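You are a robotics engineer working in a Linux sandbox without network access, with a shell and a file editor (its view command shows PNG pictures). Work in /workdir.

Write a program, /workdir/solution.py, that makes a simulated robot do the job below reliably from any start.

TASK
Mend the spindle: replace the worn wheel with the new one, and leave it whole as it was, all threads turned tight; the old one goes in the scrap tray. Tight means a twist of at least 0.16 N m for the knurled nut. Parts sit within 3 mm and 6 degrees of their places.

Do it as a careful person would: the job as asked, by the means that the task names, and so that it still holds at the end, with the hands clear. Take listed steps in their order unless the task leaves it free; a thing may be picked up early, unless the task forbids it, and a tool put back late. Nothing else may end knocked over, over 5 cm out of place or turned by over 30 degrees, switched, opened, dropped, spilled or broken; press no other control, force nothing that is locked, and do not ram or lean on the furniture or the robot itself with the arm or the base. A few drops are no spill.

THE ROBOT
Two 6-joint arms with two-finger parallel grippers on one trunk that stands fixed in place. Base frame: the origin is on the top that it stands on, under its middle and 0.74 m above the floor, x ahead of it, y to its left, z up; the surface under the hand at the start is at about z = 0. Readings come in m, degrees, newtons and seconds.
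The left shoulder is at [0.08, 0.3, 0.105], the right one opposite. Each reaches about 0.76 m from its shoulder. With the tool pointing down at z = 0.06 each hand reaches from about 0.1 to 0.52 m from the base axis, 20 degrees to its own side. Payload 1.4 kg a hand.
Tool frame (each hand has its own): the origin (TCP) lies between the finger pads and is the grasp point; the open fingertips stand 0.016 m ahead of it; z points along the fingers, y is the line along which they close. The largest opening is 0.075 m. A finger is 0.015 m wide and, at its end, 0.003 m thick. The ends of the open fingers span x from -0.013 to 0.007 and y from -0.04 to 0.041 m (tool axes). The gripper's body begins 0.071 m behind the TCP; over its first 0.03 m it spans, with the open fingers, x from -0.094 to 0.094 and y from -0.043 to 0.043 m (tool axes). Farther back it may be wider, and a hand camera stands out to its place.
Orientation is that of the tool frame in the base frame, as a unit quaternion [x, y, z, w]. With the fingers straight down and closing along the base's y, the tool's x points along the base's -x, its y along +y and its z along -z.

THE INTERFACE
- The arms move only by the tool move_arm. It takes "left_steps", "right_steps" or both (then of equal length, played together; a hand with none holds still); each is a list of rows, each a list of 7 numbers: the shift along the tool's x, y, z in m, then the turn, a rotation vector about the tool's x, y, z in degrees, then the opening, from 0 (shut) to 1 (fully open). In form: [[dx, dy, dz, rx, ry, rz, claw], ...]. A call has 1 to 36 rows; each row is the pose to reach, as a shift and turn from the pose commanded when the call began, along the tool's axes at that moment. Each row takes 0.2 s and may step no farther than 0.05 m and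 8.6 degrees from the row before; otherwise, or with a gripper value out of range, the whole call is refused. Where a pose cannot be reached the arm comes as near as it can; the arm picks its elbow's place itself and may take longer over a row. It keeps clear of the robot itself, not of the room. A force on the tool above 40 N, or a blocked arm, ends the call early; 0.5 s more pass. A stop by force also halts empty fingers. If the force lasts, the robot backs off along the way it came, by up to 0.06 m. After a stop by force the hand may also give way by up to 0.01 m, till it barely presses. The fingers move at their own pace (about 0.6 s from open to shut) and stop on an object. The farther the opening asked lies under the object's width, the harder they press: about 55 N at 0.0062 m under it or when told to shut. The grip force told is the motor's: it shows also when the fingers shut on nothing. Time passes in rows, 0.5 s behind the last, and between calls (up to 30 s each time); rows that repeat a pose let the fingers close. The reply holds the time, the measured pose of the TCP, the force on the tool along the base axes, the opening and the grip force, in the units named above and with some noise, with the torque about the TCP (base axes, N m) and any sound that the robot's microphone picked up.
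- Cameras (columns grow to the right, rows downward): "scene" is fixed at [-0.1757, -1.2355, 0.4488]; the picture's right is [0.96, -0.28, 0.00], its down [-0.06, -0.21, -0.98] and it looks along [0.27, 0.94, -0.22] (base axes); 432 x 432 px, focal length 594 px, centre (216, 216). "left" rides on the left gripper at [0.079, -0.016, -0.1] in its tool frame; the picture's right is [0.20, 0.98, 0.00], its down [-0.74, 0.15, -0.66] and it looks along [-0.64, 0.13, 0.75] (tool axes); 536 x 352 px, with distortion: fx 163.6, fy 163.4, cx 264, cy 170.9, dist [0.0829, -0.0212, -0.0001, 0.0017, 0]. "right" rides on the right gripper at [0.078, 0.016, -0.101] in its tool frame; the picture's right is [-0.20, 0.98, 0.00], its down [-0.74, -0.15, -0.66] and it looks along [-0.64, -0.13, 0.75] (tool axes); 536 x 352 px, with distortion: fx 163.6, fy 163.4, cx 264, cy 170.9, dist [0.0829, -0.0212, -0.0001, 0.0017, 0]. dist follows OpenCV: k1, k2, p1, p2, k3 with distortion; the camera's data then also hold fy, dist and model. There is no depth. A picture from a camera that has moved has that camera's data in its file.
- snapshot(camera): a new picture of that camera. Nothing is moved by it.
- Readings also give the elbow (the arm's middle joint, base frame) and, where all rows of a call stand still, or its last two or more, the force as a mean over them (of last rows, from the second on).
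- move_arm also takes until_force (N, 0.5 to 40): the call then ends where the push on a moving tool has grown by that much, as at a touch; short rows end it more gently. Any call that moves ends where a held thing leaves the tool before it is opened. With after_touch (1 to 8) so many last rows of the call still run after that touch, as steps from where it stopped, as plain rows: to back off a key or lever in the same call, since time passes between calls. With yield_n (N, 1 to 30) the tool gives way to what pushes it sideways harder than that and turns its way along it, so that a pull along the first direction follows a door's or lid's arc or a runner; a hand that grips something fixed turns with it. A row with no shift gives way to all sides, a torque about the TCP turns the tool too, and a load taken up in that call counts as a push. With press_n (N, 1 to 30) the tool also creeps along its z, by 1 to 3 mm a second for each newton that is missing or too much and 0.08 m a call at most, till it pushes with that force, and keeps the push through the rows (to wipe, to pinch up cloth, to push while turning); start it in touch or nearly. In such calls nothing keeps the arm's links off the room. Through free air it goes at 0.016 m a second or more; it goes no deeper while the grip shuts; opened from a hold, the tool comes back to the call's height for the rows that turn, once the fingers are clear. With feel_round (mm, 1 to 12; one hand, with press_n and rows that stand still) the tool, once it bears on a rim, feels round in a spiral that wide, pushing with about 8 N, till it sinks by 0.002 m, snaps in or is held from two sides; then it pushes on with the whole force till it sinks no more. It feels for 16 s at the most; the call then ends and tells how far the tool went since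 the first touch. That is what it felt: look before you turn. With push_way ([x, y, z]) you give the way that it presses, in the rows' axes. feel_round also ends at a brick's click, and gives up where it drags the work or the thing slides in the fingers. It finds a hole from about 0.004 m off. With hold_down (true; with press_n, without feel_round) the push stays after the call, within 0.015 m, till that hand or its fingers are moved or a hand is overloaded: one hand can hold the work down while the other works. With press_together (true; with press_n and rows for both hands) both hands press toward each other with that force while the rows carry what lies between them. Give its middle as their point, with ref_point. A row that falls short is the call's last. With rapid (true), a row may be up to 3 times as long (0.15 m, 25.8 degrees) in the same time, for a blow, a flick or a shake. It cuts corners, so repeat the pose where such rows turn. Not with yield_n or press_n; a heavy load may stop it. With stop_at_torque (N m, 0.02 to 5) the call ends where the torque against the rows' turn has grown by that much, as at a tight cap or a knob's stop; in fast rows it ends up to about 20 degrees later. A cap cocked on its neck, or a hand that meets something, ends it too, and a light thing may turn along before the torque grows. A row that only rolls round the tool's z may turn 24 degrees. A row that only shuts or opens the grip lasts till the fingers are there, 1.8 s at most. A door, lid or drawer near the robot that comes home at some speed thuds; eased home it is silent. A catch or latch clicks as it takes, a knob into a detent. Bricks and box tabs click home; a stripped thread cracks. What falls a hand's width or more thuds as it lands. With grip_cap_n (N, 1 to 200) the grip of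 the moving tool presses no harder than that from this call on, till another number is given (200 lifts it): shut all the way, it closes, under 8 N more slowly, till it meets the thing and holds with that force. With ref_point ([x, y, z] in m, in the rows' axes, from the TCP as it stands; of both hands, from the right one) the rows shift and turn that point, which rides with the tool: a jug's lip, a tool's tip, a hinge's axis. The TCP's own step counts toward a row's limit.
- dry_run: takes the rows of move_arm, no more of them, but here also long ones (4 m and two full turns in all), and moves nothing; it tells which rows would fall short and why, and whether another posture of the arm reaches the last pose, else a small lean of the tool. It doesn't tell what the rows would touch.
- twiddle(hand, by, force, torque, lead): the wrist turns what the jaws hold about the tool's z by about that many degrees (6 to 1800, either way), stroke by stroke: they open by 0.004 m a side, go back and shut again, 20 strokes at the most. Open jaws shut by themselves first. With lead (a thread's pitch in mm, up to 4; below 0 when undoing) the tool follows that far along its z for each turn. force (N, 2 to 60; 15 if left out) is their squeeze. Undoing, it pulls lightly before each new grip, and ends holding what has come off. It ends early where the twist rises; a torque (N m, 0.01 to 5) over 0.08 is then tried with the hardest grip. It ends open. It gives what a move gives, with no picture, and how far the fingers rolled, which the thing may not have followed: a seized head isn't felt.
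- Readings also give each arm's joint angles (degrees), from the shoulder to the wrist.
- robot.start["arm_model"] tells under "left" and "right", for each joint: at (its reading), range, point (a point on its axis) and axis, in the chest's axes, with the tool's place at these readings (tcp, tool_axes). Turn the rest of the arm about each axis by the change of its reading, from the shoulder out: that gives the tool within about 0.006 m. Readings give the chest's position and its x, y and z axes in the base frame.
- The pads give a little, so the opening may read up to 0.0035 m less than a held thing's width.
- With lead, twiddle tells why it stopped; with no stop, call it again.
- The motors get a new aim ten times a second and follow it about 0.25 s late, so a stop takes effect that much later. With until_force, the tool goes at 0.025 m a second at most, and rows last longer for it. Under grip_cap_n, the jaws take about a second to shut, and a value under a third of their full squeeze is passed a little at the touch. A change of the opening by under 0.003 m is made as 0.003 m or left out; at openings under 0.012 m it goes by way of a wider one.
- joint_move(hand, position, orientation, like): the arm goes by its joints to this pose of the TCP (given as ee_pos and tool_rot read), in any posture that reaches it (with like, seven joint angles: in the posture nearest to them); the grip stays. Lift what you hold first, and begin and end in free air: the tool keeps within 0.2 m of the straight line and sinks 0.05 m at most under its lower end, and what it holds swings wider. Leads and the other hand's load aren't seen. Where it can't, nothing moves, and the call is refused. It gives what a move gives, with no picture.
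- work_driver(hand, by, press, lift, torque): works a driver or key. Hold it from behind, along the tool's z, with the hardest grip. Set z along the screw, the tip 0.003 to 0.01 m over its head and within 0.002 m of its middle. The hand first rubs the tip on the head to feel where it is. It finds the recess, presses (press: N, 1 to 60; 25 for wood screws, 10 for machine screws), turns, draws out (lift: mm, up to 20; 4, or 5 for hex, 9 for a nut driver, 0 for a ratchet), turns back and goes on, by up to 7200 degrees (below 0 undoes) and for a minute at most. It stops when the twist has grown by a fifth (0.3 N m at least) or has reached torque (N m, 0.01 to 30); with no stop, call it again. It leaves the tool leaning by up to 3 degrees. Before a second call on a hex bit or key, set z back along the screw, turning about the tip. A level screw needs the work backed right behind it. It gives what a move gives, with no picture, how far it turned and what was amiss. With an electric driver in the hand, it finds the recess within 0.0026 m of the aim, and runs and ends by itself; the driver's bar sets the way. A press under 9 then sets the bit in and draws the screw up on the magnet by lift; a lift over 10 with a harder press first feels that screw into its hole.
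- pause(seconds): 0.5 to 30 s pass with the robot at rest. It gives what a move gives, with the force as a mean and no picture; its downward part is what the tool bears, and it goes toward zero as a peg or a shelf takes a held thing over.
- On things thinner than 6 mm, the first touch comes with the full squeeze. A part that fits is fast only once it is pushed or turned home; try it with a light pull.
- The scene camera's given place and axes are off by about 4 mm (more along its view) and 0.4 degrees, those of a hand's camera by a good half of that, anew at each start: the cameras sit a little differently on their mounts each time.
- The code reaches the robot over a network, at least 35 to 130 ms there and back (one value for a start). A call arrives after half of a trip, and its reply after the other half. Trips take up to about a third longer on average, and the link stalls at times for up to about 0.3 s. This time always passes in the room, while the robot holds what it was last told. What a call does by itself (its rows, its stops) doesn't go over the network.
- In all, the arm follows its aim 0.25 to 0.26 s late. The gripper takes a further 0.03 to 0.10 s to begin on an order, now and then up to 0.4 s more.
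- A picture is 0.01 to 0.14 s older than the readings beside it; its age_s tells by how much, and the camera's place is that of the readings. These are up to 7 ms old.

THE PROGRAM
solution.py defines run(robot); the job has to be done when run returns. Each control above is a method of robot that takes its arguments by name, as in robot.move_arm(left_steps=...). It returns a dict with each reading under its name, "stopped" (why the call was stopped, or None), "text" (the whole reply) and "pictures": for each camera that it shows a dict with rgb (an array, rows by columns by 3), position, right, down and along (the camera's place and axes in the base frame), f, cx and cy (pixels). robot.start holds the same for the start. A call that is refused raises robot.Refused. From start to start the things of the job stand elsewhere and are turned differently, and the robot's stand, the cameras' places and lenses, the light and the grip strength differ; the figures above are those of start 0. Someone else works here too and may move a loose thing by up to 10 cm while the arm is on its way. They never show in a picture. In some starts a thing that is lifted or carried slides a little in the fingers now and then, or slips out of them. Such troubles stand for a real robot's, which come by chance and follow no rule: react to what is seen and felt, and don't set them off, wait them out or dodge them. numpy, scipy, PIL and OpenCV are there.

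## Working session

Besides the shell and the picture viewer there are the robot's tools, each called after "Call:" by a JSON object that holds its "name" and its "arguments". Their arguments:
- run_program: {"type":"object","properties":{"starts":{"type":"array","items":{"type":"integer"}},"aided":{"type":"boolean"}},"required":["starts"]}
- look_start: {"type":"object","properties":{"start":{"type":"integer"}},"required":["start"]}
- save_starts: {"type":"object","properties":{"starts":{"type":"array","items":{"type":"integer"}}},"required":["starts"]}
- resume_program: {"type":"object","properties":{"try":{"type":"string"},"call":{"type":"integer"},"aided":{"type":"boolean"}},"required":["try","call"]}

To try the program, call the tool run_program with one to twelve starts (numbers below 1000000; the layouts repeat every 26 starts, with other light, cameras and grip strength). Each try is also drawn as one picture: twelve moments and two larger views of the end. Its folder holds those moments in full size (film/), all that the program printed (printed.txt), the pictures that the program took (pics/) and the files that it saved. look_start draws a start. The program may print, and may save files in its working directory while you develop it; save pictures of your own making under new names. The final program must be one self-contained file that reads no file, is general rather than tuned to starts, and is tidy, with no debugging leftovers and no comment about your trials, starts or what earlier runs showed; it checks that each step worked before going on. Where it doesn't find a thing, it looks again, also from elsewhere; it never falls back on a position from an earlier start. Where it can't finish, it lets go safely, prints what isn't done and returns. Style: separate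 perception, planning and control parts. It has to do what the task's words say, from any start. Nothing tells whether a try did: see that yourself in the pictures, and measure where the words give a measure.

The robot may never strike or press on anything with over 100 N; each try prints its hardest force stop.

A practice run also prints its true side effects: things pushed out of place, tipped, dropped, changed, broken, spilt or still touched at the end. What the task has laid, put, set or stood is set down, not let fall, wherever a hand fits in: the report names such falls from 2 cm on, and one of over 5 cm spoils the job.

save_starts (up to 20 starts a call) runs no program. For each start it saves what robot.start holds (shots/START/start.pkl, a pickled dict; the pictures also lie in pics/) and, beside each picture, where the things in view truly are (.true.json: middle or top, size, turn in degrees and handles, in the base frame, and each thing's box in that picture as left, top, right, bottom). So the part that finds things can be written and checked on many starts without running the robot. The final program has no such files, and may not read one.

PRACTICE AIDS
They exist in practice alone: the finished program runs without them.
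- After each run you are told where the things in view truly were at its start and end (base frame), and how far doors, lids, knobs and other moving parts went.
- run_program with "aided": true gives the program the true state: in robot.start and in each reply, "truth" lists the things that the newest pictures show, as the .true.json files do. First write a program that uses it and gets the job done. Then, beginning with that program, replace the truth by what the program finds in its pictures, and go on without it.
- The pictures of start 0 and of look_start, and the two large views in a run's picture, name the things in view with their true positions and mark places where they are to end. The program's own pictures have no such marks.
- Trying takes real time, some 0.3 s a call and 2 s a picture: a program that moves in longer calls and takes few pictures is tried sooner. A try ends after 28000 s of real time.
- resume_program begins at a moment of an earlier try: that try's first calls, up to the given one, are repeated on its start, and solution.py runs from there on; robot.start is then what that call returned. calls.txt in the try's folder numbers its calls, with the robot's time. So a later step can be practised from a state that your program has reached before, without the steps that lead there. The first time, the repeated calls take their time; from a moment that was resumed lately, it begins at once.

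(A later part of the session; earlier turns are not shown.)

```bash
cd /workdir && cat src/p8_job.py
```

```text
class Job:
    """The steps of the repair."""

    STEPS = ((GUARD, "table"), (NUT, "table"), (FLANGE, "table"), (WORN_WHEEL, "tray"),
             (NEW_WHEEL, "spindle"), (FLANGE, "spindle"), (NUT, "spindle"), (GUARD, "spindle"))
    NUT_FREE = NUT.seat + THREAD_LENGTH
    TIGHT = 0.45

    def __init__(self, robot):
        self.bench = Bench()
        left, right = self.hands = [Hand(robot, side, self.bench) for side in ("left", "right")]
        left.other, right.other = right, left
        self.bench.arms = [left.arm, right.arm]
        self.lookout = Lookout(robot, self.hands, self.bench)
        self.hand = right
        self.to_do = list(self.STEPS)

    def mend(self):
        self.lookout.survey()
        while self.to_do:
            self.bring(*self.to_do[0])
            del self.to_do[0]

    def bring(self, part, goal):
        for _ in range(12):
            try:
                checkpoint(self); note("STEP", part.name, goal)  #dbg
                if self.hand.part is None:
                    self.take(part, goal)
                if not self.hand.part.upside_down:
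                    return {"table": self.park, "tray": self.scrap, "spindle": self.mount}[goal]()
                self.turn_over()
            except Trouble as trouble:
                print(f"Trouble: {trouble}.")
                note("TROUBLE", trouble)  #dbg
                self.back_off()
        raise Trouble(f"the {part.name} could not be brought to the {goal}")

    def back_off(self):
        """Bring the hand straight up out of the work."""
        hand = self.hand
        if hand.part is None and hand.opening == 0:
            hand.set_opening(hand.width + 0.012)
        lowest = hand.now[2, 3] - 0.02 if hand.part is None else hand.load[2, 3]
        lift = (CLEAR if self.bench.from_shaft(hand.now) < 0.05 else TRAY_HOVER) - lowest
        if lift > 0.006:
            hand.move(raised(hand.now, lift), 0.04)

    def take(self, part, goal):
        """Take a part off the spindle or up from where it lies."""
        bench = self.bench
        for thing in (TRAY, part) if goal == "tray" else (part,):
            if thing.name in bench.lost:
                self.lookout.seek(thing)
        part = bench.as_it_lies(part)
        tool = self.reach(part, "rim" if part.upside_down else goal)
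        hand, place = self.hand, bench.place_of(part)
        if part is NUT and part.name in bench.stack:
            self.unscrew()
            hand.held = inverse(grasp_on(NUT, 0, NUT.tilts[0]))
        else:
            hand.settle(tool)
            hand.grip(part)
            hand.held = hand.holding(part, tool, place).held
        hand.part = part
        bench.forget(part)
        hand.move(raised(hand.now, place[2, 3] + rise_over(bench, place) - hand.load[2, 3]), 0.04)
        self.lookout.look(hand)
        note("  took", hand.side, hand.width, fmt(hand.held), tru(part.name))  #dbg

    def reach(self, part, goal):
        """Bring the open fingers round a part; gives the tool's pose for the grip."""
        def shift():
            if part.name in self.bench.stack:
                self.lookout.look_at_spindle(hand)
                return np.zeros(3)
            return (self.lookout.look_at(hand, part) - place)[:3, 3]

        for _ in range(3):
            place, plan = self.bench.place_of(part), plan_grasp(self.hands, self.bench, part, goal)
            if plan is None:
                self.draw_out(part)
                continue
            hand, tool = plan
            rise = max(HOVER, CLEAR + 0.02 - tool[2, 3] if part.name in self.bench.stack else 0)
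            self.bring_in(hand, raised(tool, rise), part.gap)
            moved = shift()
            if np.linalg.norm(moved) > 0.006:
                continue
            if not hand.move(pose(moved) @ tool, until_force=GENTLE):
                hand.barred.append(hand.solve(tool))
                break
            moved = shift()
            if np.linalg.norm(moved) < 0.012:
                return pose(moved) @ tool
            self.back_off()
        raise Trouble(f"the fingers did not get round the {part.name}")

    def bring_in(self, hand, tool, opening):
        self.hand = hand
        hand.other.rest()
        hand.opening = opening
        hand.travel(tool)

    def draw_out(self, part):
        """With the fingertips on its top, draw a fallen part out of a corner or from its rim onto a face."""
        plan = plan_draw(self.hands, self.bench, part) if is_round(part) and part.name in self.bench.loose else None
        if plan is None:
            raise Trouble(f"no hand gets at the {part.name}")
        (hand, tool, way), top = plan, top_of(part, self.bench.place_of(part))
        self.bring_in(hand, raised(tool, HOVER), 0.002)
        tool = pose(top_of(part, self.lookout.look_at(hand, part)) - top) @ tool
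        note("DRAW", hand.side, fmt(tool), way)  #dbg
        if apart(raised(tool, HOVER), hand.now)[0] < 0.012:
            hand.drag(tool, way)
            hand.move(raised(hand.now, HOVER))
            self.lookout.miss(part, self.lookout.look(hand))
        if part.name in self.bench.lost:
            self.lookout.seek(part)

    def carry_to_free_spot(self, goal):
        """Carry the held part over a spot that the camera shows to be bare; gives its pose there, or None."""
        hand = self.hand
        for _ in range(3):
            spot = plan_landing(hand, hand.joints, goal)
            if spot is None:
                break
            hand.travel(raised(spot, HOVER) @ inverse(hand.held))
            taken = covered_table(self.lookout.look(hand), around(spot[:3, 3], hand.part.radius + 0.012))
            note("  park", fmt(spot), taken.sum())  #dbg
            if taken.sum() < 4:
                return spot
            self.bench.bare &= ~taken
        return None

    def park(self):
        spot = self.carry_to_free_spot("table")
        if spot is None:
            raise Trouble(f"there is no free spot for the {self.hand.part.name}")
        self.set_down(spot, HOVER)

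    def turn_over(self):
        """Stand the held part on its rim, and roll it on between loose fingers until it tips onto its other face."""
        hand, spot = self.hand, self.carry_to_free_spot("rim")
        if spot is None:
            return self.park()
        hand.drag(spot @ inverse(hand.held), DRAW * radial(heading(spot[:3, 2])), grip_cap_n=1.5)
        hand.look(); note("ROLLED", hand.width, fmt(hand.now), hand.reply[hand.side + "_wrist_force"], tru(hand.part.name))  #dbg
        self.leave(turned_over(hand.part), standing(apply(hand.now, PAD)), HOVER)

    def scrap(self):
        hand, bench = self.hand, self.bench
        for _ in range(3):
            if TRAY.name in bench.lost:
                self.lookout.seek(TRAY)
                hand.other.rest()
            tray = bench.place_of(TRAY)
            spot = plan_landing(hand, hand.joints, "tray")
            if spot is None:
                break
            hand.travel(raised(spot, TRAY_HOVER) @ inverse(hand.held))
            moved = (self.lookout.look_at(hand, TRAY) - tray)[:3, 3]
            if np.linalg.norm(moved) < 0.025:
                if not lies_in_tray(bench, self.set_down(pose(moved) @ spot, TRAY_HOVER)):
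                    raise Trouble("the worn wheel is not in the tray")
                return
        self.park()
        raise Trouble("this hand does not get to the tray")

    def set_down(self, spot, rise):
        """Stand the held part on a spot; gives where it is seen afterwards."""
        hand = self.hand
        hand.touch_down(spot @ inverse(hand.held))
        return self.leave(hand.part, standing(hand.load[:3, 3], yaw_of(hand.load), spot[2, 3]), rise)

    def leave(self, part, place, rise):
        self.bench.enter(part, place)
        self.hand.let_go(self.hand.part)
        self.hand.move(raised(self.hand.now, rise))
        return self.lookout.look_at(self.hand, part)

    def mount(self):
        """Put the held part on its seat on the spindle."""
        hand, part = self.hand, self.hand.part
        seat = plan_landing(hand, hand.joints, "spindle")
        if seat is None or not self.thread_on(raised(seat, -part.seat)):
            self.back_off()
            self.park()
            raise Trouble(f"the {part.name} did not go on the spindle")
        self.bench.enter_on_spindle(part, hand.load[2, 3])
        if part is NUT:
            self.screw_down()
        else:
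            hand.let_go(part)
        hand.move(raised(hand.now, max(0.025, CLEAR + 0.015 - hand.now[2, 3])))
        if self.lookout.height_on_spindle(hand, part) > part.seat + 0.002:
            raise Trouble(f"the {part.name} is not down on its seat")
        self.bench.enter_on_spindle(part, part.seat)

    def thread_on(self, axis):
        """Lead the held part down over the shaft or the pins as far as it slides. False if it won't go."""
        def tool_at(height, aside=(0, 0), yaw=0.0):
            return axis @ standing(aside, yaw, height) @ inverse(self.hand.held)

        self.hand.travel(tool_at(CLEAR + 0.004))
        self.lookout.look_at_spindle(self.hand)
        for _ in range(3):
            self.line_up(tool_at)
            if self.slide_down(tool_at):
                return True
        return False

    def line_up(self, tool_at):
        """Bring the held part, by sight, to just over where it enters."""
        hand, entry = self.hand, self.hand.part.entry
        hand.move(tool_at(entry + 0.012), 0.04)
        for height in (0.008, 0.005, 0.004, 0.003, 0.003):
            self.lookout.look_at_spindle(hand)
            distance, angle = apart(tool_at(hand.load[2, 3]) @ hand.held, hand.load)
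            if height < 0.005 and distance < 0.0008 and angle < 1.2:
                return
            hand.creep(tool_at(entry + height))

    def slide_down(self, tool_at):
        """Lower the held part in short steps, and wiggle it where it sticks. False if it doesn't get down."""
        hand, part = self.hand, self.hand.part
        bottom = self.NUT_FREE if part is NUT else part.seat
        wiggles = [0.006, 0.0045, 0.003]
        for depth in (0.0, 0.004):
            hand.creep(tool_at(part.entry - depth))
        for _ in range(25):
            aim = max(hand.load[2, 3] - 0.009, bottom - 0.005)
            hand.move(tool_at(aim), 0.025)
            note("  in", round(aim, 4), fmt(inverse(self.bench.spindle) @ hand.load), hand.reply[hand.side + "_wrist_force"])  #dbg
            if aim > bottom - 0.002 and hand.load[2, 3] < aim + 0.005:
                continue
            self.lookout.look_at_spindle(hand)
            if hand.load[2, 3] < bottom + 0.0025:
                hand.move(tool_at(hand.load[2, 3] - 0.002), rest=0)
                return True
            if not wiggles:
                break
            size, height = wiggles.pop(), hand.load[2, 3] - 0.0045
            note("WIGGLE", size)  #dbg
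            hand.follow([hand.solve(tool_at(height, size * radial(angle), 700 * size * np.sin(np.radians(1.5 * angle))))
                         for angle in range(0, 721, 45)])
        return False

    def swing(self, yaw, height, step=7.5, **options):
        """Turn the hand about the shaft, as for a nut with its foot at that height. False if it stopped short."""
        hand = self.hand
        grasp = grasp_on(NUT, 0, NUT.tilts[0]) if hand.part is None else inverse(hand.held)
        turned = wrap(yaw - 180 - yaw_of(hand.now))
        yaws = np.linspace(yaw - turned, yaw, int(abs(turned) / step) + 2)[1:]
        return hand.follow([hand.solve(standing(self.bench.spindle[:3, 3], y, height) @ grasp) for y in yaws], **options)

    def stroke_ends(self):
        yaws = stroke_yaws(self.hand, self.bench)
        if len(yaws) < 5:
            raise Trouble("there is no room to turn the nut")
        return yaws[0], yaws[-1], (yaws[-1] - yaws[0]) / 360 * PITCH

    def unscrew(self):
        """Undo the nut stroke by stroke, until it comes up at a light pull."""
        hand, (low, high, lead) = self.hand, self.stroke_ends()
        height = self.bench.stack[NUT.name][1]
        for stroke in range(int(2 * THREAD_LENGTH / lead)):
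            self.swing(low, height, rest=1)
            if stroke % 4 == 0:
                height = self.lookout.height_on_spindle(hand, NUT)
            hand.grip(NUT)
            height = min(height + lead, self.NUT_FREE)
            self.swing(high, height)
            if height > self.NUT_FREE - 0.0013:
                before = hand.now[2, 3]
                self.swing(high, height + 0.008, rest=1)
                note("  pull", stroke, round(hand.now[2, 3] - before, 4))  #dbg
                if hand.now[2, 3] - before > 0.0045:
                    return
                self.swing(high, height)
            hand.let_go(NUT)
        raise Trouble("the nut did not come off")

    def screw_down(self):
        """Run the held nut down its thread and turn it tight."""
        hand, (low, high, lead) = self.hand, self.stroke_ends()
        height = self.NUT_FREE
        for stroke in range(int(2 * THREAD_LENGTH / lead)):
            press = 0.003 if height > self.NUT_FREE - 0.002 else 0.0
            ran_free = self.swing(low, height - lead - press, stop_at_torque=0.2)
            note("  stroke", stroke, ran_free, round(height, 4), hand.width, hand.reply[hand.side + "_wrist_force"], hand.reply[hand.side + "_wrist_torque"])  #dbg
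            hand.let_go(NUT)
            height = max(height - lead, NUT.seat)
            self.swing(high, height, rest=1)
            if stroke % 3 == 0 or not ran_free:
                height = self.lookout.height_on_spindle(hand, NUT)
            if stroke == 0 and height < NUT.seat + THREAD_LENGTH / 3:
                self.bench.enter_on_spindle(turned_over(NUT), height)
                raise Trouble("the thread does not take the nut this way up")
            if not ran_free and height < NUT.seat + 0.002 and self.tighten(height):
                return
            hand.grip(NUT, 15)
        raise Trouble("the nut did not get tight")

    def tighten(self, height):
        """Turn the nut on in small steps until it resists enough. False if it keeps turning."""
        hand = self.hand
        start, idle = yaw_of(hand.now) + 180, hand.twist
        hand.grip(NUT)
        for turned in np.arange(1.5, 50, 1.5):
            self.swing(start - turned, height)
            note("  tighten", turned, round(wrap(start - 180 - yaw_of(hand.now)), 1), idle, hand.reply[hand.side + "_wrist_force"], hand.reply[hand.side + "_wrist_torque"])  #dbg
            if hand.twist > self.TIGHT:
                hand.let_go(NUT)
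                return True
        return False

    def put_down_here(self):
        hand = self.hand
        if hand.part is not None:
            hand.move(raised(hand.now, -0.004 - hand.load[2, 3]), until_force=GENTLE / 2)
            hand.let_go(hand.part)

    def withdraw(self):
        """Put down what is still held and take the hands out of the way."""
        steps = [self.back_off, self.park, self.put_down_here] if self.hand.part is not None else []
        steps += [self.back_off] if self.bench.spindle is not None else []
        for step in steps + [self.hand.rest, self.hand.other.rest]:
            try:
                step()
            except (Trouble, self.hand.robot.Refused) as trouble:
                print(f"While withdrawing: {trouble}.")


def run(robot):
    job = Job(robot)
    try:
        job.mend()
        print("The new wheel is on, the nut is tight, the guard is back and the worn wheel lies in the scrap tray.")
    except (Trouble, robot.Refused) as trouble:
        print(f"Stopped: {trouble}.")
        print("Not done: " + ", ".join(f"{part.name} to the {goal}" for part, goal in job.to_do) + ".")
    job.withdraw()
```

```bash
cd /workdir && cat src/p0_head.py src/p1_solids.py src/p2_things.py
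```

```text
"""Replace the worn wheel of the deburring spindle.

The file has five parts: geometry, models of the things, perception, planning and control.
Lengths are in metres and angles in degrees, unless a name or comment says otherwise.
"""
from collections import namedtuple
from contextlib import suppress
from copy import copy
from functools import cached_property
from itertools import product

import cv2
import numpy as np
from scipy.ndimage import binary_erosion, distance_transform_edt, gaussian_filter1d, maximum_filter1d
from scipy.optimize import least_squares
from scipy.sparse.csgraph import dijkstra
from scipy.spatial import ConvexHull
from scipy.spatial.transform import Rotation

# ======================================================================================
# Geometry
# ======================================================================================

EX, EY, EZ = np.eye(3)


def unit(v):
    return v / np.maximum(np.linalg.norm(v, axis=-1, keepdims=True), 1e-12)


def dot(a, b):
    return np.sum(a * b, axis=-1)


def wrap(angle):
    return (angle + 180) % 360 - 180


def heading(v):
    return np.degrees(np.arctan2(v[..., 1], v[..., 0]))


def radial(angle):
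    a = np.radians(angle)
    return np.stack([np.cos(a), np.sin(a), 0 * a], axis=-1)


def turn(vector):
    return Rotation.from_rotvec(vector, degrees=True).as_matrix()


def turn_of(matrix):
    return Rotation.from_matrix(matrix[:3, :3]).as_rotvec(degrees=True)


def pose(place=(0, 0, 0), axes=np.eye(3)):
    matrix = np.eye(4)
    matrix[:3, :3], matrix[:3, 3] = axes, place
    return matrix


def inverse(p):
    return pose(-p[:3, 3] @ p[:3, :3], p[:3, :3].T)


def apply(p, points):
    return np.asarray(points) @ p[:3, :3].T + p[:3, 3]


def motion(shift, rotation, pivot):
    """The rigid motion that turns about the pivot and then shifts."""
    axes = turn(rotation)
    return pose(np.add(shift, pivot) - axes @ pivot, axes)


def standing(place, yaw=0.0, height=0.0):
    return pose((place[0], place[1], height), turn(yaw * EZ))


def raised(p, height):
    return pose(height * EZ) @ p


def yaw_of(p):
    return heading(p[:3, 0])


def lean(p):
    return np.degrees(np.arccos(np.clip(p[2, 2], -1, 1)))


def apart(a, b):
    """The distance and the angle between two poses."""
    return np.linalg.norm(a[:3, 3] - b[:3, 3]), np.linalg.norm(turn_of(inverse(a) @ b))


def between(a, b, step, step_angle):
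    """Poses on the straight way from a (left out) to b."""
    distance, angle = apart(a, b)
    count = max(1, int(np.ceil(max(distance / step, angle / step_angle))))
    way = inverse(a) @ b
    rotation = turn_of(way)
    return [a @ pose(way[:3, 3] * s, turn(rotation * s)) for s in np.arange(1, count + 1) / count]


# ======================================================================================
# Models: the things as sets of simple solids
# ======================================================================================


def edge_rows(points, tangent, face_a, face_b):
    """Samples of an edge: the point, the edge's direction and the normals of its two faces."""
    return np.stack(np.broadcast_arrays(points, tangent, face_a, face_b), axis=1)


def spread(low, high, spacing):
    count = max(1, int(round(abs(high - low) / spacing)))
    return low + (high - low) * (np.arange(count) + 0.5) / count


def tube_crossings(eye, rays, radius):
    """Where rays enter and leave an endless upright tube; inf and -inf if they miss it."""
    a = dot(rays[:, :2], rays[:, :2]) + 1e-12
    b = rays[:, :2] @ eye[:2]
    root = b * b - a * (eye[:2] @ eye[:2] - radius ** 2)
    half = np.where(root > 0, np.sqrt(np.abs(root)), -np.inf)
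    return (-b - half) / a, (-b + half) / a


class Cylinder:
    """An upright cylinder with rounded rims. Its trust is the weight of its edges in a fit."""

    def __init__(self, colour, radius, low, high, fillet=0.0, at=(0, 0), trust=1.0):
        self.colour, self.radius, self.low, self.high = colour, radius, low, high
        self.fillet, self.centre, self.trust = fillet, np.array([*at, 0.0]), trust

    def rim(self, radius, z, outward, upward, spacing):
        out = radial(spread(-180, 180, np.degrees(spacing / radius)))
        return edge_rows(self.centre + radius * out + z * EZ, np.cross(EZ, out), outward * out, upward * EZ)

    def edges(self, eye, spacing):
        radius, low, high = self.radius - self.fillet, self.low + self.fillet, self.high - self.fillet
        rows = [self.rim(radius, high, 1, 1, spacing), self.rim(radius, low, 1, -1, spacing)]
        away = np.linalg.norm((eye - self.centre)[:2])
        if away > self.radius and high - low > spacing:
            for side in (-1, 1):
                out = radial(heading(eye - self.centre) + side * np.degrees(np.arccos(self.radius / away)))
                points = self.centre + radius * out + np.outer(spread(low, high, spacing), EZ)
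                across = 0.3 * np.cross(EZ, out)
                rows.append(edge_rows(points, EZ, out + across, out - across))
        return np.concatenate(rows)

    def hit(self, eye, rays):
        near, far = tube_crossings(eye - self.centre, rays, self.radius)
        ends = (np.array([[self.low], [self.high]]) - eye[2]) / (rays[:, 2] + 1e-12)
        near, far = np.maximum(near, ends.min(0)), np.minimum(far, ends.max(0))
        return np.where((near < far) & (near > 0), near, np.inf)


class Wall(Cylinder):
    """A piece of a thin tube, reaching `span` to either side of +x."""

    def __init__(self, colour, radius, bore, low, high, span):
        super().__init__(colour, radius, low, high)
        self.bore, self.span = bore, span

    def edges(self, eye, spacing):
        rows = np.concatenate([super().edges(eye, spacing), self.rim(self.bore, self.low, -1, -1, spacing)])
        rows = [rows[(np.abs(heading(rows[:, 0])) < self.span) & (rows[:, 0, 2] < self.high)]]
        heights = np.outer(spread(self.low, self.high, spacing), EZ)
        for side in (-1, 1):
            out = radial(side * self.span)
            for radius, outward in ((self.radius, 1), (self.bore, -1)):
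                rows.append(edge_rows(radius * out + heights, EZ, outward * out, side * np.cross(EZ, out)))
        return np.concatenate(rows)

    def hit(self, eye, rays):
        reach = np.array(tube_crossings(eye, rays, self.radius) + tube_crossings(eye, rays, self.bore))
        points = eye + np.clip(reach, -9, 9)[..., None] * rays
        on_wall = (np.abs(heading(points)) < self.span) & (points[..., 2] > self.low) & (points[..., 2] < self.high)
        return np.where(on_wall & (reach > 0), reach, np.inf).min(0)


class Hull:
    """A convex solid that only hides what lies behind it."""

    def __init__(self, corners):
        self.planes = ConvexHull(corners).equations

    def hit(self, eye, rays):
        slope = rays @ self.planes[:, :3].T + 1e-12
        reach = -(self.planes[:, :3] @ eye + self.planes[:, 3]) / slope
        near = np.where(slope < 0, reach, -np.inf).max(1)
        far = np.where(slope > 0, reach, np.inf).min(1)
        return np.where((near < far) & (near > 0), near, np.inf)


class Box(Hull):
    """A box round the z axis with rounded edges."""

    def __init__(self, colour, half_x, half_y, low, high, fillet=0.0, trust=1.0):
        self.colour, self.fillet, self.trust = colour, fillet, trust
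        self.centre, self.half = (low + high) / 2 * EZ, np.array([half_x, half_y, (high - low) / 2])
        super().__init__(self.centre + self.half * (2 * np.array(list(np.ndindex(2, 2, 2))) - 1))

    def edges(self, eye, spacing):
        core, rows = self.half - self.fillet, []
        for along, a, b in ((EX, EY, EZ), (EY, EZ, EX), (EZ, EX, EY)):
            line = np.outer(spread(-core @ along, core @ along, spacing), along)
            for face_a, face_b in ((a, b), (a, -b), (-a, b), (-a, -b)):
                rows.append(edge_rows(self.centre + core * (face_a + face_b) + line, along, face_a, face_b))
        return np.concatenate(rows)


# The spindle's frame lies on the table under the shaft; the guard is open toward its -x.
HOUSING_TOP = 0.063
SHAFT_TOP = 0.136
PIN_TOP = 0.084
PINS = ((0.016, 0.0501), (0.016, -0.0501))
PITCH = 0.0015
THREAD_LENGTH = 0.009
HOUSING = [
    Box("housing", 0.060, 0.070, -0.01, HOUSING_TOP, 0.002),
    Box("housing", 0.062, 0.092, 0.0, 0.006, 0.0005, trust=0.6),
    Cylinder("housing", 0.019, 0.064, 0.074, trust=2),
    Cylinder("housing", 0.006, 0.06, 0.118, trust=0.3),
    Cylinder("housing", 0.005, 0.1, SHAFT_TOP, 0.001, trust=0.3),
    *(Cylinder("housing", 0.004, 0.06, PIN_TOP, at=pin, trust=0) for pin in PINS),
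]

# What a search looks for first: a patch of this colour and radius at this height. Then it tries the yaws.
Mark = namedtuple("Mark", "colour radius height yaws")
Thing = namedtuple("Thing", "name solids mark")
# A part's frame lies in the middle of its foot. On the spindle the foot meets the shaft or the pins at the height
# `entry` and rests at `seat`. The pads take the part where it is `width` wide, `pad` over its foot, from the
# opening `gap` and with the tool leaning by one of `tilts`.
Part = namedtuple("Part", "name solids mark radius height entry seat width pad gap tilts upside_down", defaults=[False])

GUARD = Part(
    "guard",
    [Cylinder("orange", 0.0392, 0.0811, 0.0842, 0.0003), Wall("orange", 0.039, 0.0365, 0.0, 0.082, 122.9),
     Cylinder("dark", 0.0126, 0.089, 0.1056, 0.0015, trust=0.5),
     *(Cylinder("orange", 0.0091, 0.0, 0.0137, 0.0005, at=pin, trust=2) for pin in PINS),
     *(Cylinder("orange", 0.0047, 0.0137, 0.0138, at=pin, trust=6) for pin in PINS)],
    Mark("orange", 0.039, 0.084, range(0, 360, 30)),
    radius=0.062, height=0.106, entry=PIN_TOP, seat=0.064, width=0.026, pad=0.097, gap=0.044, tilts=(25, 30, 35))
NUT = Part(
    "nut",
    [Cylinder("brass", 0.01655, 0.0, 0.0132, 0.0013), Cylinder("hole", 0.0055, 0.0132, 0.0133, trust=0.5)],
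    Mark("brass", 0.017, 0.013, [0]),
    radius=0.017, height=0.013, entry=SHAFT_TOP, seat=0.120, width=0.034, pad=0.0105, gap=0.05, tilts=(12, 17, 22))
FLANGE = Part(
    "flange",
    [Cylinder("steel", 0.019, 0.0035, 0.0036), Cylinder("steel", 0.01275, 0.0036, 0.0141, 0.0005),
     Cylinder("dark", 0.006, 0.0141, 0.0142, trust=0.7), Cylinder("mirror", 0.019, 0.0, 0.0001, trust=0.5)],
    Mark("steel", 0.015, 0.014, [0]),
    radius=0.019, height=0.014, entry=SHAFT_TOP, seat=0.106, width=0.026, pad=0.014, gap=0.036, tilts=(17, 22, 27))
WORN_WHEEL = Part(
    "worn wheel",
    [Cylinder("dark", 0.0268, 0.0, 0.03, 0.0015, trust=0.2), Cylinder("dark", 0.0268, 0.028, 0.032, 0.0015),
     Cylinder("dark", 0.0118, 0.032, 0.0321, trust=2)],
    Mark("dark", 0.027, 0.032, [0]),
    radius=0.027, height=0.032, entry=SHAFT_TOP, seat=0.074, width=0.054, pad=0.017, gap=0.07, tilts=(20, 26, 32))
NEW_WHEEL = WORN_WHEEL._replace(
    name="new wheel", mark=Mark("red", 0.027, 0.032, [0]), tilts=(20, 26, 32, 14, 38),
    solids=[Cylinder("red", 0.0269, 0.0, 0.032, 0.0015), Cylinder("steel", 0.0118, 0.032, 0.0321)])
STACK = (WORN_WHEEL, FLANGE, NUT, GUARD)
UPSIDE_DOWN = (
    NUT._replace(upside_down=True, pad=0.016),
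    FLANGE._replace(upside_down=True, width=0.038, pad=0.014, gap=0.054,
                    solids=[Cylinder("steel", 0.019, 0.0139, 0.014), Cylinder("dark", 0.006, 0.014, 0.0141, trust=3)]))


def turned_over(part):
    return next(other for other in STACK + UPSIDE_DOWN if other.name == part.name and other is not part)


def faces(thing):
    """The ways up of a thing that a picture tells apart."""
    return (thing, turned_over(thing)) if thing.name == FLANGE.name else (thing,)


def spindle_solids(stack):
    solids = list(HOUSING)
    for part, height in stack:
        for solid in map(copy, part.solids):
            solid.low, solid.high = solid.low + height, solid.high + height
            solids.append(solid)
    return solids


SPINDLE = Thing("spindle", spindle_solids((part, part.seat) for part in STACK),
                GUARD.mark._replace(height=GUARD.seat + GUARD.mark.height))
TRAY = Thing("tray", [Box("yellow", 0.075, 0.055, 0.0, 0.03, 0.002)], Mark("yellow", 0.07, 0.02, range(0, 180, 30)))
TRAY_FLOOR = 0.004

# The leaflet's frame lies in the middle of its front foot edge; the sheet leans back toward +x.
LEAFLET_TOP = np.array([0.134, 0.0, 0.265])
LEAFLET_HALF = 0.21
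LEAFLET = [Hull([np.add(corner, side * LEAFLET_HALF * EY) for side in (-1, 1)
                 for corner in ((0, 0, -0.001), LEAFLET_TOP, (0.193, 0, -0.001))])]

# The gripper, in the tool's frame.
FULL_OPENING = 0.075
PAD = np.array([-0.001, 0.0, 0.008])
FINGERTIP = np.array([0.001, 0.0, 0.016])
# Straight stretches of the open fingers' outline as the hand cameras see it (mm), and their outer side along y.
FINGER_EDGES = (
    ((6.3, -41.2, 13), (6.2, -43.0, 3), -1), ((2.4, 43.2, 13), (2.2, 45.2, 3), 1),
    ((7.4, -42.9, -8), (7.4, -55.7, -40), -1), ((1.9, 47.8, -8), (2.0, 61.1, -40), 1),
    ((-21.2, -39.0, 3), (-55.0, -41.4, -35), 1), ((-21.8, 38.3, 3), (-55.6, 40.6, -35), -1),
)


def gripper_solids(opening):
    finger = [(x, y, 0.017) for x in (0.007, -0.004) for y in (-0.001, 0.003)]
    finger += [(x, y, -0.07) for x in (0.007, -0.08) for y in (-0.001, 0.026)] + [(0.007, 0.026, -0.045)]
    fingers = [Hull([(x, side * (opening / 2 + y), z) for x, y, z in finger]) for side in (-1, 1)]
    return fingers + [Hull([(x, y, z) for x in (-0.095, 0.007) for y in (-0.05, 0.05) for z in (-0.062, -0.2)])]


def gripper_balls(opening, camera):
    """Balls (x, y, z, radius) that cover the gripper and its camera."""
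    finger = ((0.001, 0.001, 0.013, 0.003), (-0.003, 0.003, 0.0, 0.006), (-0.022, 0.004, -0.012, 0.008),
              (0.0, 0.007, -0.018, 0.008), (-0.005, 0.012, -0.042, 0.014), (-0.04, 0.01, -0.04, 0.014),
              (-0.008, 0.012, -0.066, 0.016), (-0.045, 0.012, -0.07, 0.016), (-0.08, 0.012, -0.07, 0.016))
    balls = [(x, side * (opening / 2 + y), z, r) for x, y, z, r in finger for side in (-1, 1)]
    balls += [(-0.008, 0, -0.075, 0.014), (-0.08, 0, -0.075, 0.014), (-0.044, 0, -0.1, 0.04),
              (-0.044, 0, -0.14, 0.032), (-0.044, 0, -0.17, 0.036), (*camera, 0.024),
              (0.045, 0.7 * camera[1], -0.115, 0.014), (0.012, 0.3 * camera[1], -0.125, 0.014)]
    return np.array(balls)


def half_height(part, place):
    """How high the middle of a round part is over its lowest point, if it is turned as in the pose `place`."""
    return part.radius * np.linalg.norm(place[:2, 2]) + part.height / 2 * abs(place[2, 2])


def is_round(thing):
    return len(thing.mark.yaws) == 1


def is_tipped(place):
    return lean(place) > 18


def top_of(part, place):
    """Where a fingertip from above bears on a round part that lies there."""
    middle = apply(place, part.height / 2 * EZ)
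    return middle + EZ / max(np.linalg.norm(place[:2, 2]) / part.radius, 2 * abs(place[2, 2]) / part.height)


def part_balls(part):
    """Balls (x, y, z, radius) that cover a part."""
    if part is GUARD:
        balls = [(0, 0, 0.045, 0.045)] + [(*pin, 0.009, 0.011) for pin in PINS]
        return np.array(balls + [(*(0.031 * out[:2]), z, 0.012)
                                 for out in radial(np.arange(0, 360, 45)) for z in (0.01, 0.076)])
    size = part.height / 2
    return np.array([(*((part.radius - 0.8 * size) * out[:2]), size, size) for out in radial(np.arange(0, 360, 45))])
```

```bash
cd /workdir && cat src/p3_vision.py src/p4_find.py
```

```text
# ======================================================================================
# Perception
# ======================================================================================

# Colour classes: the middle and half width of the hue, then the ranges of saturation and value.
COLOURS = {
    "table": (160, 28, 0.33, 2.0, 0.04, 2.0),
    "housing": (200, 75, -1.0, 0.34, 0.12, 2.0),
    "orange": (22, 11, 0.55, 2.0, 0.12, 2.0),
    "red": (0, 13, 0.42, 2.0, 0.10, 2.0),
    "yellow": (52, 11, 0.50, 2.0, 0.15, 2.0),
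    "brass": (78, 48, 0.42, 2.0, 0.10, 2.0),
    "steel": (0, 999, -1.0, 0.33, 0.20, 2.0),
    "mirror": (130, 70, -1.0, 0.42, 0.12, 2.0),
    "paper": (0, 999, -1.0, 0.30, 0.36, 2.0),
    "dark": (0, 999, -1.0, 0.36, -1.0, 0.33),
    "hole": (0, 999, -1.0, 2.0, -1.0, 0.20),
}
# A grey also ends where it gets lighter (1) or darker (-1).
GREYS = {"steel": (1, -1), "dark": (1,)}
TABLE_RGB = np.array([0.145, 0.33, 0.268])


def within(value, low, high, softness):
    return np.clip(0.5 + np.minimum(value - low, high - value) / softness, 0, 1)


def colour_share(hsv, name):
    hue, width, s_low, s_high, v_low, v_high = COLOURS[name]
    return (within(wrap(hsv[..., 0] - hue), -width, width, 6) * within(hsv[..., 1], s_low, s_high, 0.12)
            * within(hsv[..., 2], v_low, v_high, 0.06))


class Picture:
    """A camera picture with its lens and its given place, colour-balanced on the table top."""

    def __init__(self, data):
        self.raw = np.asarray(data["rgb"], np.float32) / 255
        self.size = np.array(self.raw.shape[1::-1])
        self.focal = np.array([data["f"], data.get("fy", data["f"])])
        self.centre = np.array([data["cx"], data["cy"]])
        self.dist = np.array(data.get("dist", np.zeros(5)), float)
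        axes = Rotation.from_matrix(np.column_stack([data["right"], data["down"], data["along"]]))
        self.given = pose(data["position"], axes.as_matrix())
        self.shares = {}

    @cached_property
    def rgb(self):
        table = colour_share(cv2.cvtColor(self.raw, cv2.COLOR_RGB2HSV), "table") > 0.9
        if table.sum() < 2000:
            return self.raw
        gain = TABLE_RGB / np.median(self.raw[table], axis=0)
        return self.raw * np.float32(np.clip(gain / gain[1], 0.92, 1.08) * np.clip(gain[1], 0.75, 1.35))

    @cached_property
    def hsv(self):
        return cv2.cvtColor(cv2.GaussianBlur(self.rgb, (0, 0), 0.7), cv2.COLOR_RGB2HSV)

    def share(self, colour):
        """How far each pixel has that colour, from 0 to 1."""
        if colour not in self.shares:
            self.shares[colour] = np.float32(colour_share(self.hsv, colour))
        return self.shares[colour]

    def project(self, points):
        """Pixels of points in the camera's frame; far outside the picture for those out of sight."""
        k1, k2, p1, p2, k3 = self.dist
        depth = np.maximum(points[..., 2], 1e-6)
        x, y = points[..., 0] / depth, points[..., 1] / depth
        r = x * x + y * y
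        gain = 1 + r * (k1 + r * (k2 + r * k3))
        flat = np.stack([x * gain + 2 * p1 * x * y + p2 * (r + 2 * x * x),
                         y * gain + 2 * p2 * x * y + p1 * (r + 2 * y * y)], axis=-1)
        return np.where((r < 4)[..., None], flat * self.focal + self.centre, -999.0)

    def rays(self, pixels):
        flat = (np.reshape(pixels, (-1, 1, 2)) - self.centre) / self.focal
        flat = cv2.undistortPointsIter(flat, np.eye(3), self.dist, None, None, (cv2.TERM_CRITERIA_COUNT, 20, 0))
        return unit(np.column_stack([flat[:, 0], np.ones(len(flat))]))

    def shows(self, pixels, margin=0):
        return np.all((pixels >= margin) & (pixels <= self.size - 1 - margin), axis=-1)


def sample(image, pixels):
    return cv2.remap(image, np.float32(pixels), None, cv2.INTER_LINEAR, borderMode=cv2.BORDER_REPLICATE)


# Visible edge samples of a model; an empty colour marks an edge with the same colour on both sides.
Outline = namedtuple("Outline", "points tangents normals colours weights")
# A thing's pose in the camera's frame, the share of its outline that was met, and in how many samples.
Fit = namedtuple("Fit", "seen support count")


def outline(picture, solids, seen, screens=()):
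    """The edges of the solids that show at the pose `seen`. Screens are (solids, pose) that may hide them."""
    eye = inverse(seen)[:3, 3]
    spacing = 2.0 * np.linalg.norm(eye - 0.3 * eye[2] * EZ) / picture.focal[0]
    rows = [solid.edges(eye, spacing) for solid in solids]
    owner = np.repeat(np.arange(len(solids)), [len(r) for r in rows])
    points, tangents, face_a, face_b = np.concatenate(rows).transpose(1, 0, 2)
    view = unit(eye - points)
    facing = np.sort([dot(face_a, view), dot(face_b, view)], axis=0)
    crease = facing[0] > 0
    normals = unit(np.cross(tangents, view))
    normals *= np.where(dot(normals, face_a + face_b) < 0, -1, 1)[:, None]
    fillet = np.array([solid.fillet for solid in solids])[owner, None]
    points = points + fillet * np.where(crease[:, None], unit(face_a + face_b), normals)

    reach = np.linalg.norm(points - eye, axis=1)
    beside = 1.6 * reach / picture.focal[0]
    colours = np.array([solid.colour for solid in solids])
    keep = (facing[1] > 0) & picture.shows(picture.project(apply(seen, points)), 3)
    for side in (-1, 1):
        rays = unit(points + side * beside[:, None] * normals - eye)
        hits = np.array([solid.hit(eye, rays) for solid in solids])
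        own = np.flatnonzero(crease | (side < 0))
        hits[owner[own], own] = np.where(hits[owner[own], own] < reach[own] - 0.03, 0, reach[own])
        keep &= hits.min(0) > reach - 3 * beside
        for screen, screen_seen in screens:
            into = inverse(screen_seen) @ seen
            for solid in screen:
                keep &= solid.hit(apply(into, eye), rays @ into[:3, :3].T) > reach
    plain = crease | (np.isfinite(hits.min(0)) & (colours[hits.argmin(0)] == colours[owner]))
    weights = np.array([solid.trust for solid in solids])[owner] * np.where(plain, 0.15, 1.0)
    keep &= weights > 0
    return Outline(points[keep], tangents[keep], normals[keep], np.where(plain, "", colours[owner])[keep],
                   weights[keep])


class EdgeScan:
    """Picture profiles across an outline, and how the outline moves with the thing's pose."""

    STEP = 0.5

    def __init__(self, picture, edges, seen, pivot, reach):
        def pixels_of(points):
            return picture.project(apply(seen, points))

        self.picture, self.edges = picture, edges
        self.pixels = pixels_of(edges.points)
        slopes = np.stack([pixels_of(edges.points + 1e-5 * axis) - self.pixels for axis in np.eye(3)], axis=2) / 1e-5
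        self.along = unit(dot(slopes, edges.tangents[:, None]))
        across = self.along[:, ::-1] * [1, -1]
        self.across = across * np.sign(dot(across, dot(slopes, edges.normals[:, None])))[:, None]
        by_shift = np.einsum("ni,nij->nj", self.across, slopes)
        self.jacobian = np.hstack([by_shift, np.radians(np.cross(edges.points - pivot, by_shift))])
        self.offsets = np.arange(-reach, reach + 0.01, self.STEP)

    def profiles(self, image, rows=slice(None)):
        line = self.pixels[rows, None] + self.offsets[:, None] * self.across[rows, None]
        return sum(sample(image, line + shift * self.along[rows, None]) for shift in (-1, 0, 1)) / 3

    def colour_steps(self):
        """For each sample and offset: how clearly the edge's colour ends there."""
        steps = np.zeros((len(self.pixels), len(self.offsets)))
        for colour in set(self.edges.colours) - {""}:
            rows = self.edges.colours == colour
            share = self.profiles(self.picture.share(colour), rows)
            steps[rows, 4:-4] = np.maximum(share[:, :-8] - share[:, 8:], 0)
            if colour in GREYS:
                light = np.log(self.profiles(self.picture.rgb, rows).mean(2) + 0.1)
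                rise = np.max([sign * (light[:, 7:-1] - light[:, 1:-7]) for sign in GREYS[colour]], axis=0)
                steps[rows, 4:-4] = np.maximum(steps[rows, 4:-4], share[:, :-8] * np.clip(3 * rise - 0.2, 0, 0.9))
        return steps

    def nearest_edges(self, window):
        """The offset of the best picture edge at each sample, and how far it is believed."""
        rgb = self.profiles(self.picture.rgb)
        slope = gaussian_filter1d(rgb, 1.3, axis=1, order=1, mode="nearest") / self.STEP
        coloured = self.edges.colours != ""
        shade = unit(rgb[:, np.abs(self.offsets + 2.5) < 0.6].mean(1))[:, None] * coloured[:, None, None]
        strength = np.linalg.norm(slope - 0.65 * dot(slope, shade)[..., None] * shade, axis=2)
        belief = np.where(coloured[:, None], np.clip(2.5 * self.colour_steps() - 0.25, 0, 1), 1)
        belief = belief * np.clip(strength / 0.015 - 0.4, 0, 1)
        peak = (strength >= maximum_filter1d(strength, 3, axis=1)) & (np.abs(self.offsets) <= 2 * window)
        best = np.argmax(peak * belief * np.sqrt(strength) * np.exp(-0.5 * (self.offsets / window) ** 2), axis=1)
        rows = np.arange(len(best))
        before, at, after = (strength[rows, best + k] for k in (-1, 0, 1))
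        fine = np.clip(0.5 * (after - before) / np.maximum(2 * at - before - after, 1e-9), -1, 1)
        return self.offsets[best] + fine * self.STEP, (peak * belief)[rows, best]


def coarse_search(scan, doubt):
    """The change of pose, within about `doubt`, that best lays the outline on the colour borders."""
    rows = np.flatnonzero(scan.edges.colours != "")
    rows = rows[::max(1, len(rows) // 150)]
    steps, jacobian = scan.colour_steps()[rows] * scan.edges.weights[rows, None], scan.jacobian[rows] * doubt
    random = np.random.default_rng(0)
    mean, cover = np.zeros(6), np.eye(6)
    for blur in (4, 3, 2, 1.5, 1, 0.7):
        soft = gaussian_filter1d(steps, blur / scan.STEP, axis=1, mode="constant") * np.hypot(1, 0.6 * blur)
        soft[:, [0, -1]] = 0
        tries = mean + random.standard_normal((1200, 6)) @ np.linalg.cholesky(cover).T
        column = np.rint((tries @ jacobian.T - scan.offsets[0]) / scan.STEP).astype(int)
        score = soft[np.arange(len(rows)), np.clip(column, 0, soft.shape[1] - 1)].mean(1) - 0.004 * dot(tries, tries)
        best = tries[np.argsort(score)[-50:]]
        mean, cover = best[-15:].mean(0), 1.3 * np.cov(best.T) + 1e-4 * np.eye(6)
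    return mean * doubt


def fit_outline(picture, edges_at, guess, doubt, pivot):
    """Fit a pose to the picture. `doubt` is the guess's spread: three shifts and three turns about the pivot."""
    doubt, pivot, seen = np.asarray(doubt, float), np.asarray(pivot, float), guess
    for window in (None, 2.0, 1.5, 1.0, 0.8, 0.8):
        edges = edges_at(seen)
        coloured = edges.colours != ""
        if coloured.sum() < 8:
            return Fit(guess, 0.0, 0)
        scan = EdgeScan(picture, edges, seen, pivot, 7 if window else 40)
        if window is None:
            change = coarse_search(scan, doubt)
        else:
            offsets, belief = scan.nearest_edges(window)
            so_far = inverse(guess) @ seen
            so_far = np.concatenate([apply(so_far, pivot) - pivot, turn_of(so_far)])
            change = np.zeros(6)
            for _ in range(4):
                miss = offsets - scan.jacobian @ change
                weighted = scan.jacobian.T * (belief * edges.weights / (1 + (2 * miss / window) ** 2) / 0.6 ** 2)
                change = np.linalg.solve(weighted @ scan.jacobian + np.diag(doubt ** -2),
                                         weighted @ offsets - so_far / doubt ** 2)
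        seen = seen @ motion(change[:3], change[3:], pivot)
    met = (belief > 0.3) & (np.abs(miss) < 0.8)
    return Fit(seen, np.average(met[coloured], weights=edges.weights[coloured]), int(met[coloured].sum()))


def fit_model(picture, solids, guess, doubt, pivot=(0, 0, 0), screens=()):
    return fit_outline(picture, lambda seen: outline(picture, solids, seen, screens), guess, doubt, pivot)


def mesh(*ranges):
    return np.stack(np.meshgrid(*ranges, indexing="ij"), axis=-1)


CELL = 0.01
TABLE = mesh(np.arange(-0.1, 0.6, CELL), np.arange(-0.75, 0.75, CELL), [0.0])[:, :, 0]

# A thing with its pose on the table and in the camera's frame, and how well its outline was met.
Sighting = namedtuple("Sighting", "thing place seen support count")
WEAK, FAIR, CERTAIN = 0.45, 0.58, 0.74


class View:
    """A picture with the camera's pose and the screens, (solids, pose to the camera), that hide parts of it."""

    def __init__(self, picture, camera, screens=()):
        self.picture, self.camera, self.screens = picture, camera, list(screens)

    def behind(self, things):
        """This view with further screens, given as (solids, place)."""
        return View(self.picture, self.camera,
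                    self.screens + [(solids, inverse(self.camera) @ place) for solids, place in things])

    def pixels(self, points):
        return self.picture.project(apply(inverse(self.camera), points))

    def share(self, colour, points):
        pixels = np.rint(self.pixels(points)).astype(int)
        column, row = np.moveaxis(np.clip(pixels, 0, self.picture.size - 1), -1, 0)
        return self.picture.share(colour)[row, column] * self.picture.shows(pixels)

    def shift_to_height(self, point, height):
        """How a point that was placed by a thing's size should move along its ray, given its known height.

        The size counts more if the thing is near or the ray is flat.
        """
        ray = point - self.camera[:3, 3]
        by_size = 0.1 * np.linalg.norm(ray) * ray
        return by_size * by_size[2] * (height - point[2]) / (by_size[2] ** 2 + 0.0025 ** 2)

    def sees(self, points):
        """Which points are in the picture and behind no screen."""
        local = apply(inverse(self.camera), points).reshape(-1, 3)
        open_to_view = self.picture.shows(self.picture.project(local), 1)
        for solids, seen in self.screens:
            eye, rays = inverse(seen)[:3, 3], unit(local) @ seen[:3, :3]
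            for solid in solids:
                open_to_view &= solid.hit(eye, rays) > np.linalg.norm(local, axis=1)
        return open_to_view.reshape(points.shape[:-1])


def hand_view(picture, tool, mount, opening):
    return View(picture, tool @ mount, [(gripper_solids(opening), inverse(mount))])


def patches(view, mark, floor, region):
    """The spots in the region where the view shows the mark's colour in about the mark's size, best first."""
    spots = (TABLE[region][:, None] + mesh([0, CELL / 2], [0, CELL / 2], [floor + mark.height]).reshape(-1, 3))
    spots = spots.reshape(-1, 3)
    ring = mark.radius * radial(np.arange(0, 360, 45))
    inner = view.share(mark.colour, spots[:, None] + 0.7 * ring).mean(1)
    spots, inner = spots[inner > 0.3], inner[inner > 0.3]
    score = inner - 0.7 * view.share(mark.colour, spots[:, None] + 1.6 * ring).mean(1)
    if mark.colour == "steel":
        # Steel hardly stands out from the housing or the paper, but the bore in it does.
        bore = view.share("dark", spots[:, None] + 0.004 * unit(ring)).mean(1)
        score += inner * (bore - 2 * view.share("dark", spots[:, None] + 0.7 * ring).mean(1))
    score *= view.sees(spots)
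    found = []
    while len(found) < 3 and len(spots) and score.max() > 0.25:
        found.append(spots[score.argmax()])
        score[np.linalg.norm(spots - found[-1], axis=1) < 1.8 * mark.radius] = 0
    return found


def sight(view, thing, guess, shift, tilt=1.0):
    """Fit an upright thing whose place is known to about `shift`."""
    pivot, seen = thing.mark.height * EZ, inverse(view.camera) @ guess
    for scale in (1.0, 0.4):
        doubt = [scale * shift] * 3 + [tilt, tilt, 0.01 if is_round(thing) else scale * 10]
        seen, support, count = fit_model(view.picture, thing.solids, seen, doubt, pivot, view.screens)
        if not 0.2 < support < 0.8:
            break
    mark = apply(view.camera @ seen, pivot)
    mark += view.shift_to_height(mark, guess[2, 3] + pivot[2])
    return Sighting(thing, standing(mark, yaw_of(view.camera @ seen), mark[2] - pivot[2]), seen, support, count)


def search(view, thing, region, floor=0.0, tilt=1.0):
    """All sightings of an upright thing in a region of the table, best first."""
    found = []
    for spot in patches(view, thing.mark, floor, region):
        shift = 0.003 + 0.12 * thing.mark.radius + 0.006 * tilt * np.linalg.norm(spot - view.camera[:3, 3])
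        tries = [sight(view, thing, standing(spot, yaw, floor), shift, tilt) for yaw in thing.mark.yaws]
        found.append(max(tries, key=merit))
        if merit(found[-1]) > 90:
            break
    return sorted(filter(convincing, found), key=merit, reverse=True)


def sight_fallen(view, part, spot, tip, floor):
    """Fit a part that lies on the floor with its middle near the spot, tipped by about the rotation vector `tip`."""
    middle = part.height / 2 * EZ
    fit = Fit(inverse(view.camera) @ pose(spot, turn(tip)) @ pose(-middle), 1.0, 0)
    for shift, angle in ((0.005, 12.0), (0.002, 8.0)):
        if fit.support > 0.3:
            fit = fit_model(view.picture, part.solids, fit.seen, [shift] * 3 + [angle, angle, 0.01], middle, view.screens)
    place = view.camera @ fit.seen
    shift = view.shift_to_height(apply(place, middle), floor + half_height(part, place))
    return Sighting(part, pose(shift) @ place, *fit)


def search_fallen(view, part, region, floor):
    """The sightings of a round part that lies tipped in a region of the table."""
    tips = [angle * axis for angle in (40, 85) for axis in radial(np.arange(0, 360, 40))]
    found = [max((sight_fallen(view, part, spot, tip, floor) for tip in tips), key=likelihood)
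             for spot in patches(view, part.mark._replace(radius=0.7 * part.radius, height=part.radius), floor, region)]
    return [sighting for sighting in found if convincing(sighting, CERTAIN)]


def convincing(sighting, least=FAIR):
    return sighting.support > least and sighting.count >= (20 if is_round(sighting.thing) else 60)


def merit(sighting):
    return sighting.support ** 2 * sighting.count


def likelihood(sighting):
    """The merit, given that a part mostly lies flat, else stands on its rim, and only seldom leans on something."""
    return merit(sighting) * np.interp(lean(sighting.place), (0, 20, 75, 90, 105), (1, 0.6, 0.6, 0.85, 0.6))


def around(point, radius):
    return np.linalg.norm(TABLE[..., :2] - point[:2], axis=-1) < radius


def bare_table(view):
    """The cells where the view shows the table top itself."""
    near = np.linalg.norm(TABLE - view.camera[:3, 3], axis=-1) < 2.6 * view.camera[2, 3]
    return near & (view.share("table", TABLE) > 0.5)


def covered_table(view, region):
    """The cells of a region where the view shows something other than the table top."""
    return region & binary_erosion(view.sees(TABLE), np.ones((3, 3))) & (view.share("table", TABLE) < 0.2)


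def is_gone(view, thing, place):
    """Whether the view shows the table where most of the thing's mark should be."""
    ring = apply(place, 0.7 * thing.mark.radius * radial(np.arange(0, 360, 30)) + thing.mark.height * EZ)
    near = np.linalg.norm(ring[0] - view.camera[:3, 3]) < 0.4
    return near and np.mean(view.sees(ring) * view.share("table", ring)) > (0.25 if thing is TRAY else 0.7)


def find_leaflet(views, x, y):
    """The place of a leaflet that stands about there, by the borders of its sheet; or None."""
    foot = np.outer(np.linspace(-0.95, 0.95, 16), LEAFLET_HALF * EY)
    side = np.outer(np.linspace(0.05, 0.95, 8), LEAFLET_TOP) + LEAFLET_HALF * EY
    border = np.vstack([foot, side, side * [1, -1, 1]])
    inward = np.repeat([unit(LEAFLET_TOP), -EY, EY], [16, 8, 8], axis=0)
    best, reach = np.array([x, y, 0.0]), np.array([0.18, 0.24, 28.0])
    for gap, counts in ((0.014, (29, 21, 17)), (0.008, (11, 11, 11)), (0.004, (11, 11, 11))):
        tries = best + reach * mesh(*(np.linspace(-1, 1, count) for count in counts)).reshape(-1, 3)
        inner, outer = (np.einsum("nij,kj->nki", turn(np.outer(tries[:, 2], EZ)), border + sign * gap * inward)
                        + tries[:, None] * [1, 1, 0] for sign in (1, -1))
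        met = np.max([view.share("paper", inner) * view.share("table", outer) for view in views], axis=0)
        best, reach = tries[met.sum(1).argmax()], np.array([1.5, 3, 400]) * gap
    return standing(best, best[2]) if met.sum(1).max() > 11 else None


def find_leaflets(views, spindle):
    """The leaflet behind the spindle and those of the work places beside it."""
    x, y = spindle[0, 3] + 0.2, spindle[1, 3]
    middle = find_leaflet(views, x, y)
    y = y if middle is None else middle[1, 3]
    beside = [find_leaflet(views, x, y + side * 3.1 * LEAFLET_HALF) for side in (-1, 1)]
    return [place for place in [middle] + beside if place is not None]


def find_mount(pictures, given):
    """A hand camera's pose on the tool, by the outline of the open fingers."""
    starts, ends, sides = (np.repeat(np.array(column, float), 16, axis=0) for column in zip(*FINGER_EDGES))
    points = (starts + np.tile(np.linspace(0, 1, 16), len(FINGER_EDGES))[:, None] * (ends - starts)) / 1000
    edges = Outline(points, unit(ends - starts), np.outer(sides, EY), np.full(len(sides), "dark"), np.ones(len(sides)))
    fits = [fit_outline(picture, lambda seen: edges, inverse(given), [0.003] * 3 + [0.25] * 3, given[:3, 3])
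            for picture in pictures]
    changes = [inverse(fit.seen @ given) for fit in fits if fit.support > 0.4] or [pose()]
    return given @ pose(np.median(changes, axis=0)[:3, 3], turn(np.median(list(map(turn_of, changes)), axis=0)))


def find_bearings(shots, arm, mount):
    """For the shots (picture, joint readings) that show the whole spindle: the readings and the tool's pose to it."""
    views = [hand_view(picture, arm.tool(readings), mount, FULL_OPENING) for picture, readings in shots]
    views_by_promise = sorted(views, key=lambda view: -view.picture.share(SPINDLE.mark.colour).sum())
    first = next((found[0] for view in views_by_promise
                  if (found := search(view, SPINDLE, around(np.zeros(2), 0.6), tilt=3)) and found[0].support > 0.66), None)
    sightings = [sight(view, SPINDLE, first.place, 0.01, tilt=3) for view in views if first]
    return [(readings, inverse(mount @ sighting.seen))
            for (_, readings), sighting in zip(shots, sightings) if sighting.support > 0.66 and sighting.count > 80]


def find_spindle_again(view, spindle, stack, tool):
    """The spindle's pose in the camera's frame, or None."""
    for shift, angle in ((0.003, 1.2), (0.009, 3.0)):
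        fit = fit_model(view.picture, spindle_solids(stack), inverse(view.camera) @ spindle, [shift] * 3 + [angle] * 3,
                        apply(inverse(spindle), tool[:3, 3]), view.screens)
        note("    spindle", round(fit.support, 2), fit.count)  #dbg
        if fit.support > 0.5 and fit.count > 45:
            return fit.seen
    return None


def find_in_hand(view, part, mount, held):
    """The pose in the tool's frame of a part that may have slid or swung in the fingers, or None."""
    def fit_from(start, shift, angle):
        doubt = [shift] * 3 + [angle] * 3 if part is GUARD else [shift, shift / 3, shift, angle / 3, angle, 0.01]
        return fit_model(view.picture, part.solids, start, doubt, pivot, view.screens)

    guess, pivot, axis = inverse(mount) @ held, apply(inverse(held), PAD), held[1, :3]
    # The tilt of a small part hardly shows, so it is kept unless the part has clearly swung.
    give, lead = (1.0, 1.1) if part.radius > 0.02 else (0.1, 1.8)
    best = fit_from(guess, 0.001, give)
    kept = best  #dbg
    distance, angle = apart(guess, best.seen)
    if best.support < 0.75 or distance > 0.002:
        slid = fit_from(fit_from(guess, 0.005, give).seen, 0.002, give)
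        best = slid if merit(slid) > 1.1 * merit(best) else best
    if best.support < 0.66 or angle > 2:
        starts = [guess @ motion(0, swing * axis, pivot) for swing in (0, -12, 12, -24, 24)]
        swung = max((fit_from(fit_from(start, 0.005, 5.0).seen, 0.002, 3.0) for start in starts), key=merit)
        best = swung if merit(swung) > lead * merit(best) else best
    note("    in hand", [(round(f.support, 2), f.count) for f in (kept, best)[:1 + (best is not kept)]])  #dbg
    return mount @ best.seen if best.support > 0.5 else None


def find_on_spindle(view, part, spindle, heights):
    """The pose in the spindle's frame of a part that sits on it at about one of the heights, or None."""
    view = view.behind([(HOUSING[3:5], spindle)])
    fits = [fit_model(view.picture, part.solids, inverse(view.camera) @ raised(spindle, height),
                      [0.0003, 0.0003, 0.003, 1.0, 1.0, 2.0], screens=view.screens) for height in heights]
    best = max(fits, key=merit)
    place = inverse(spindle) @ view.camera @ best.seen
    note("    on spindle", part.name, round(best.support, 2), best.count, fmt(place), tru(part.name))  #dbg
    return place if best.support > 0.4 and np.linalg.norm(place[:2, 3]) < 0.003 else None
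```

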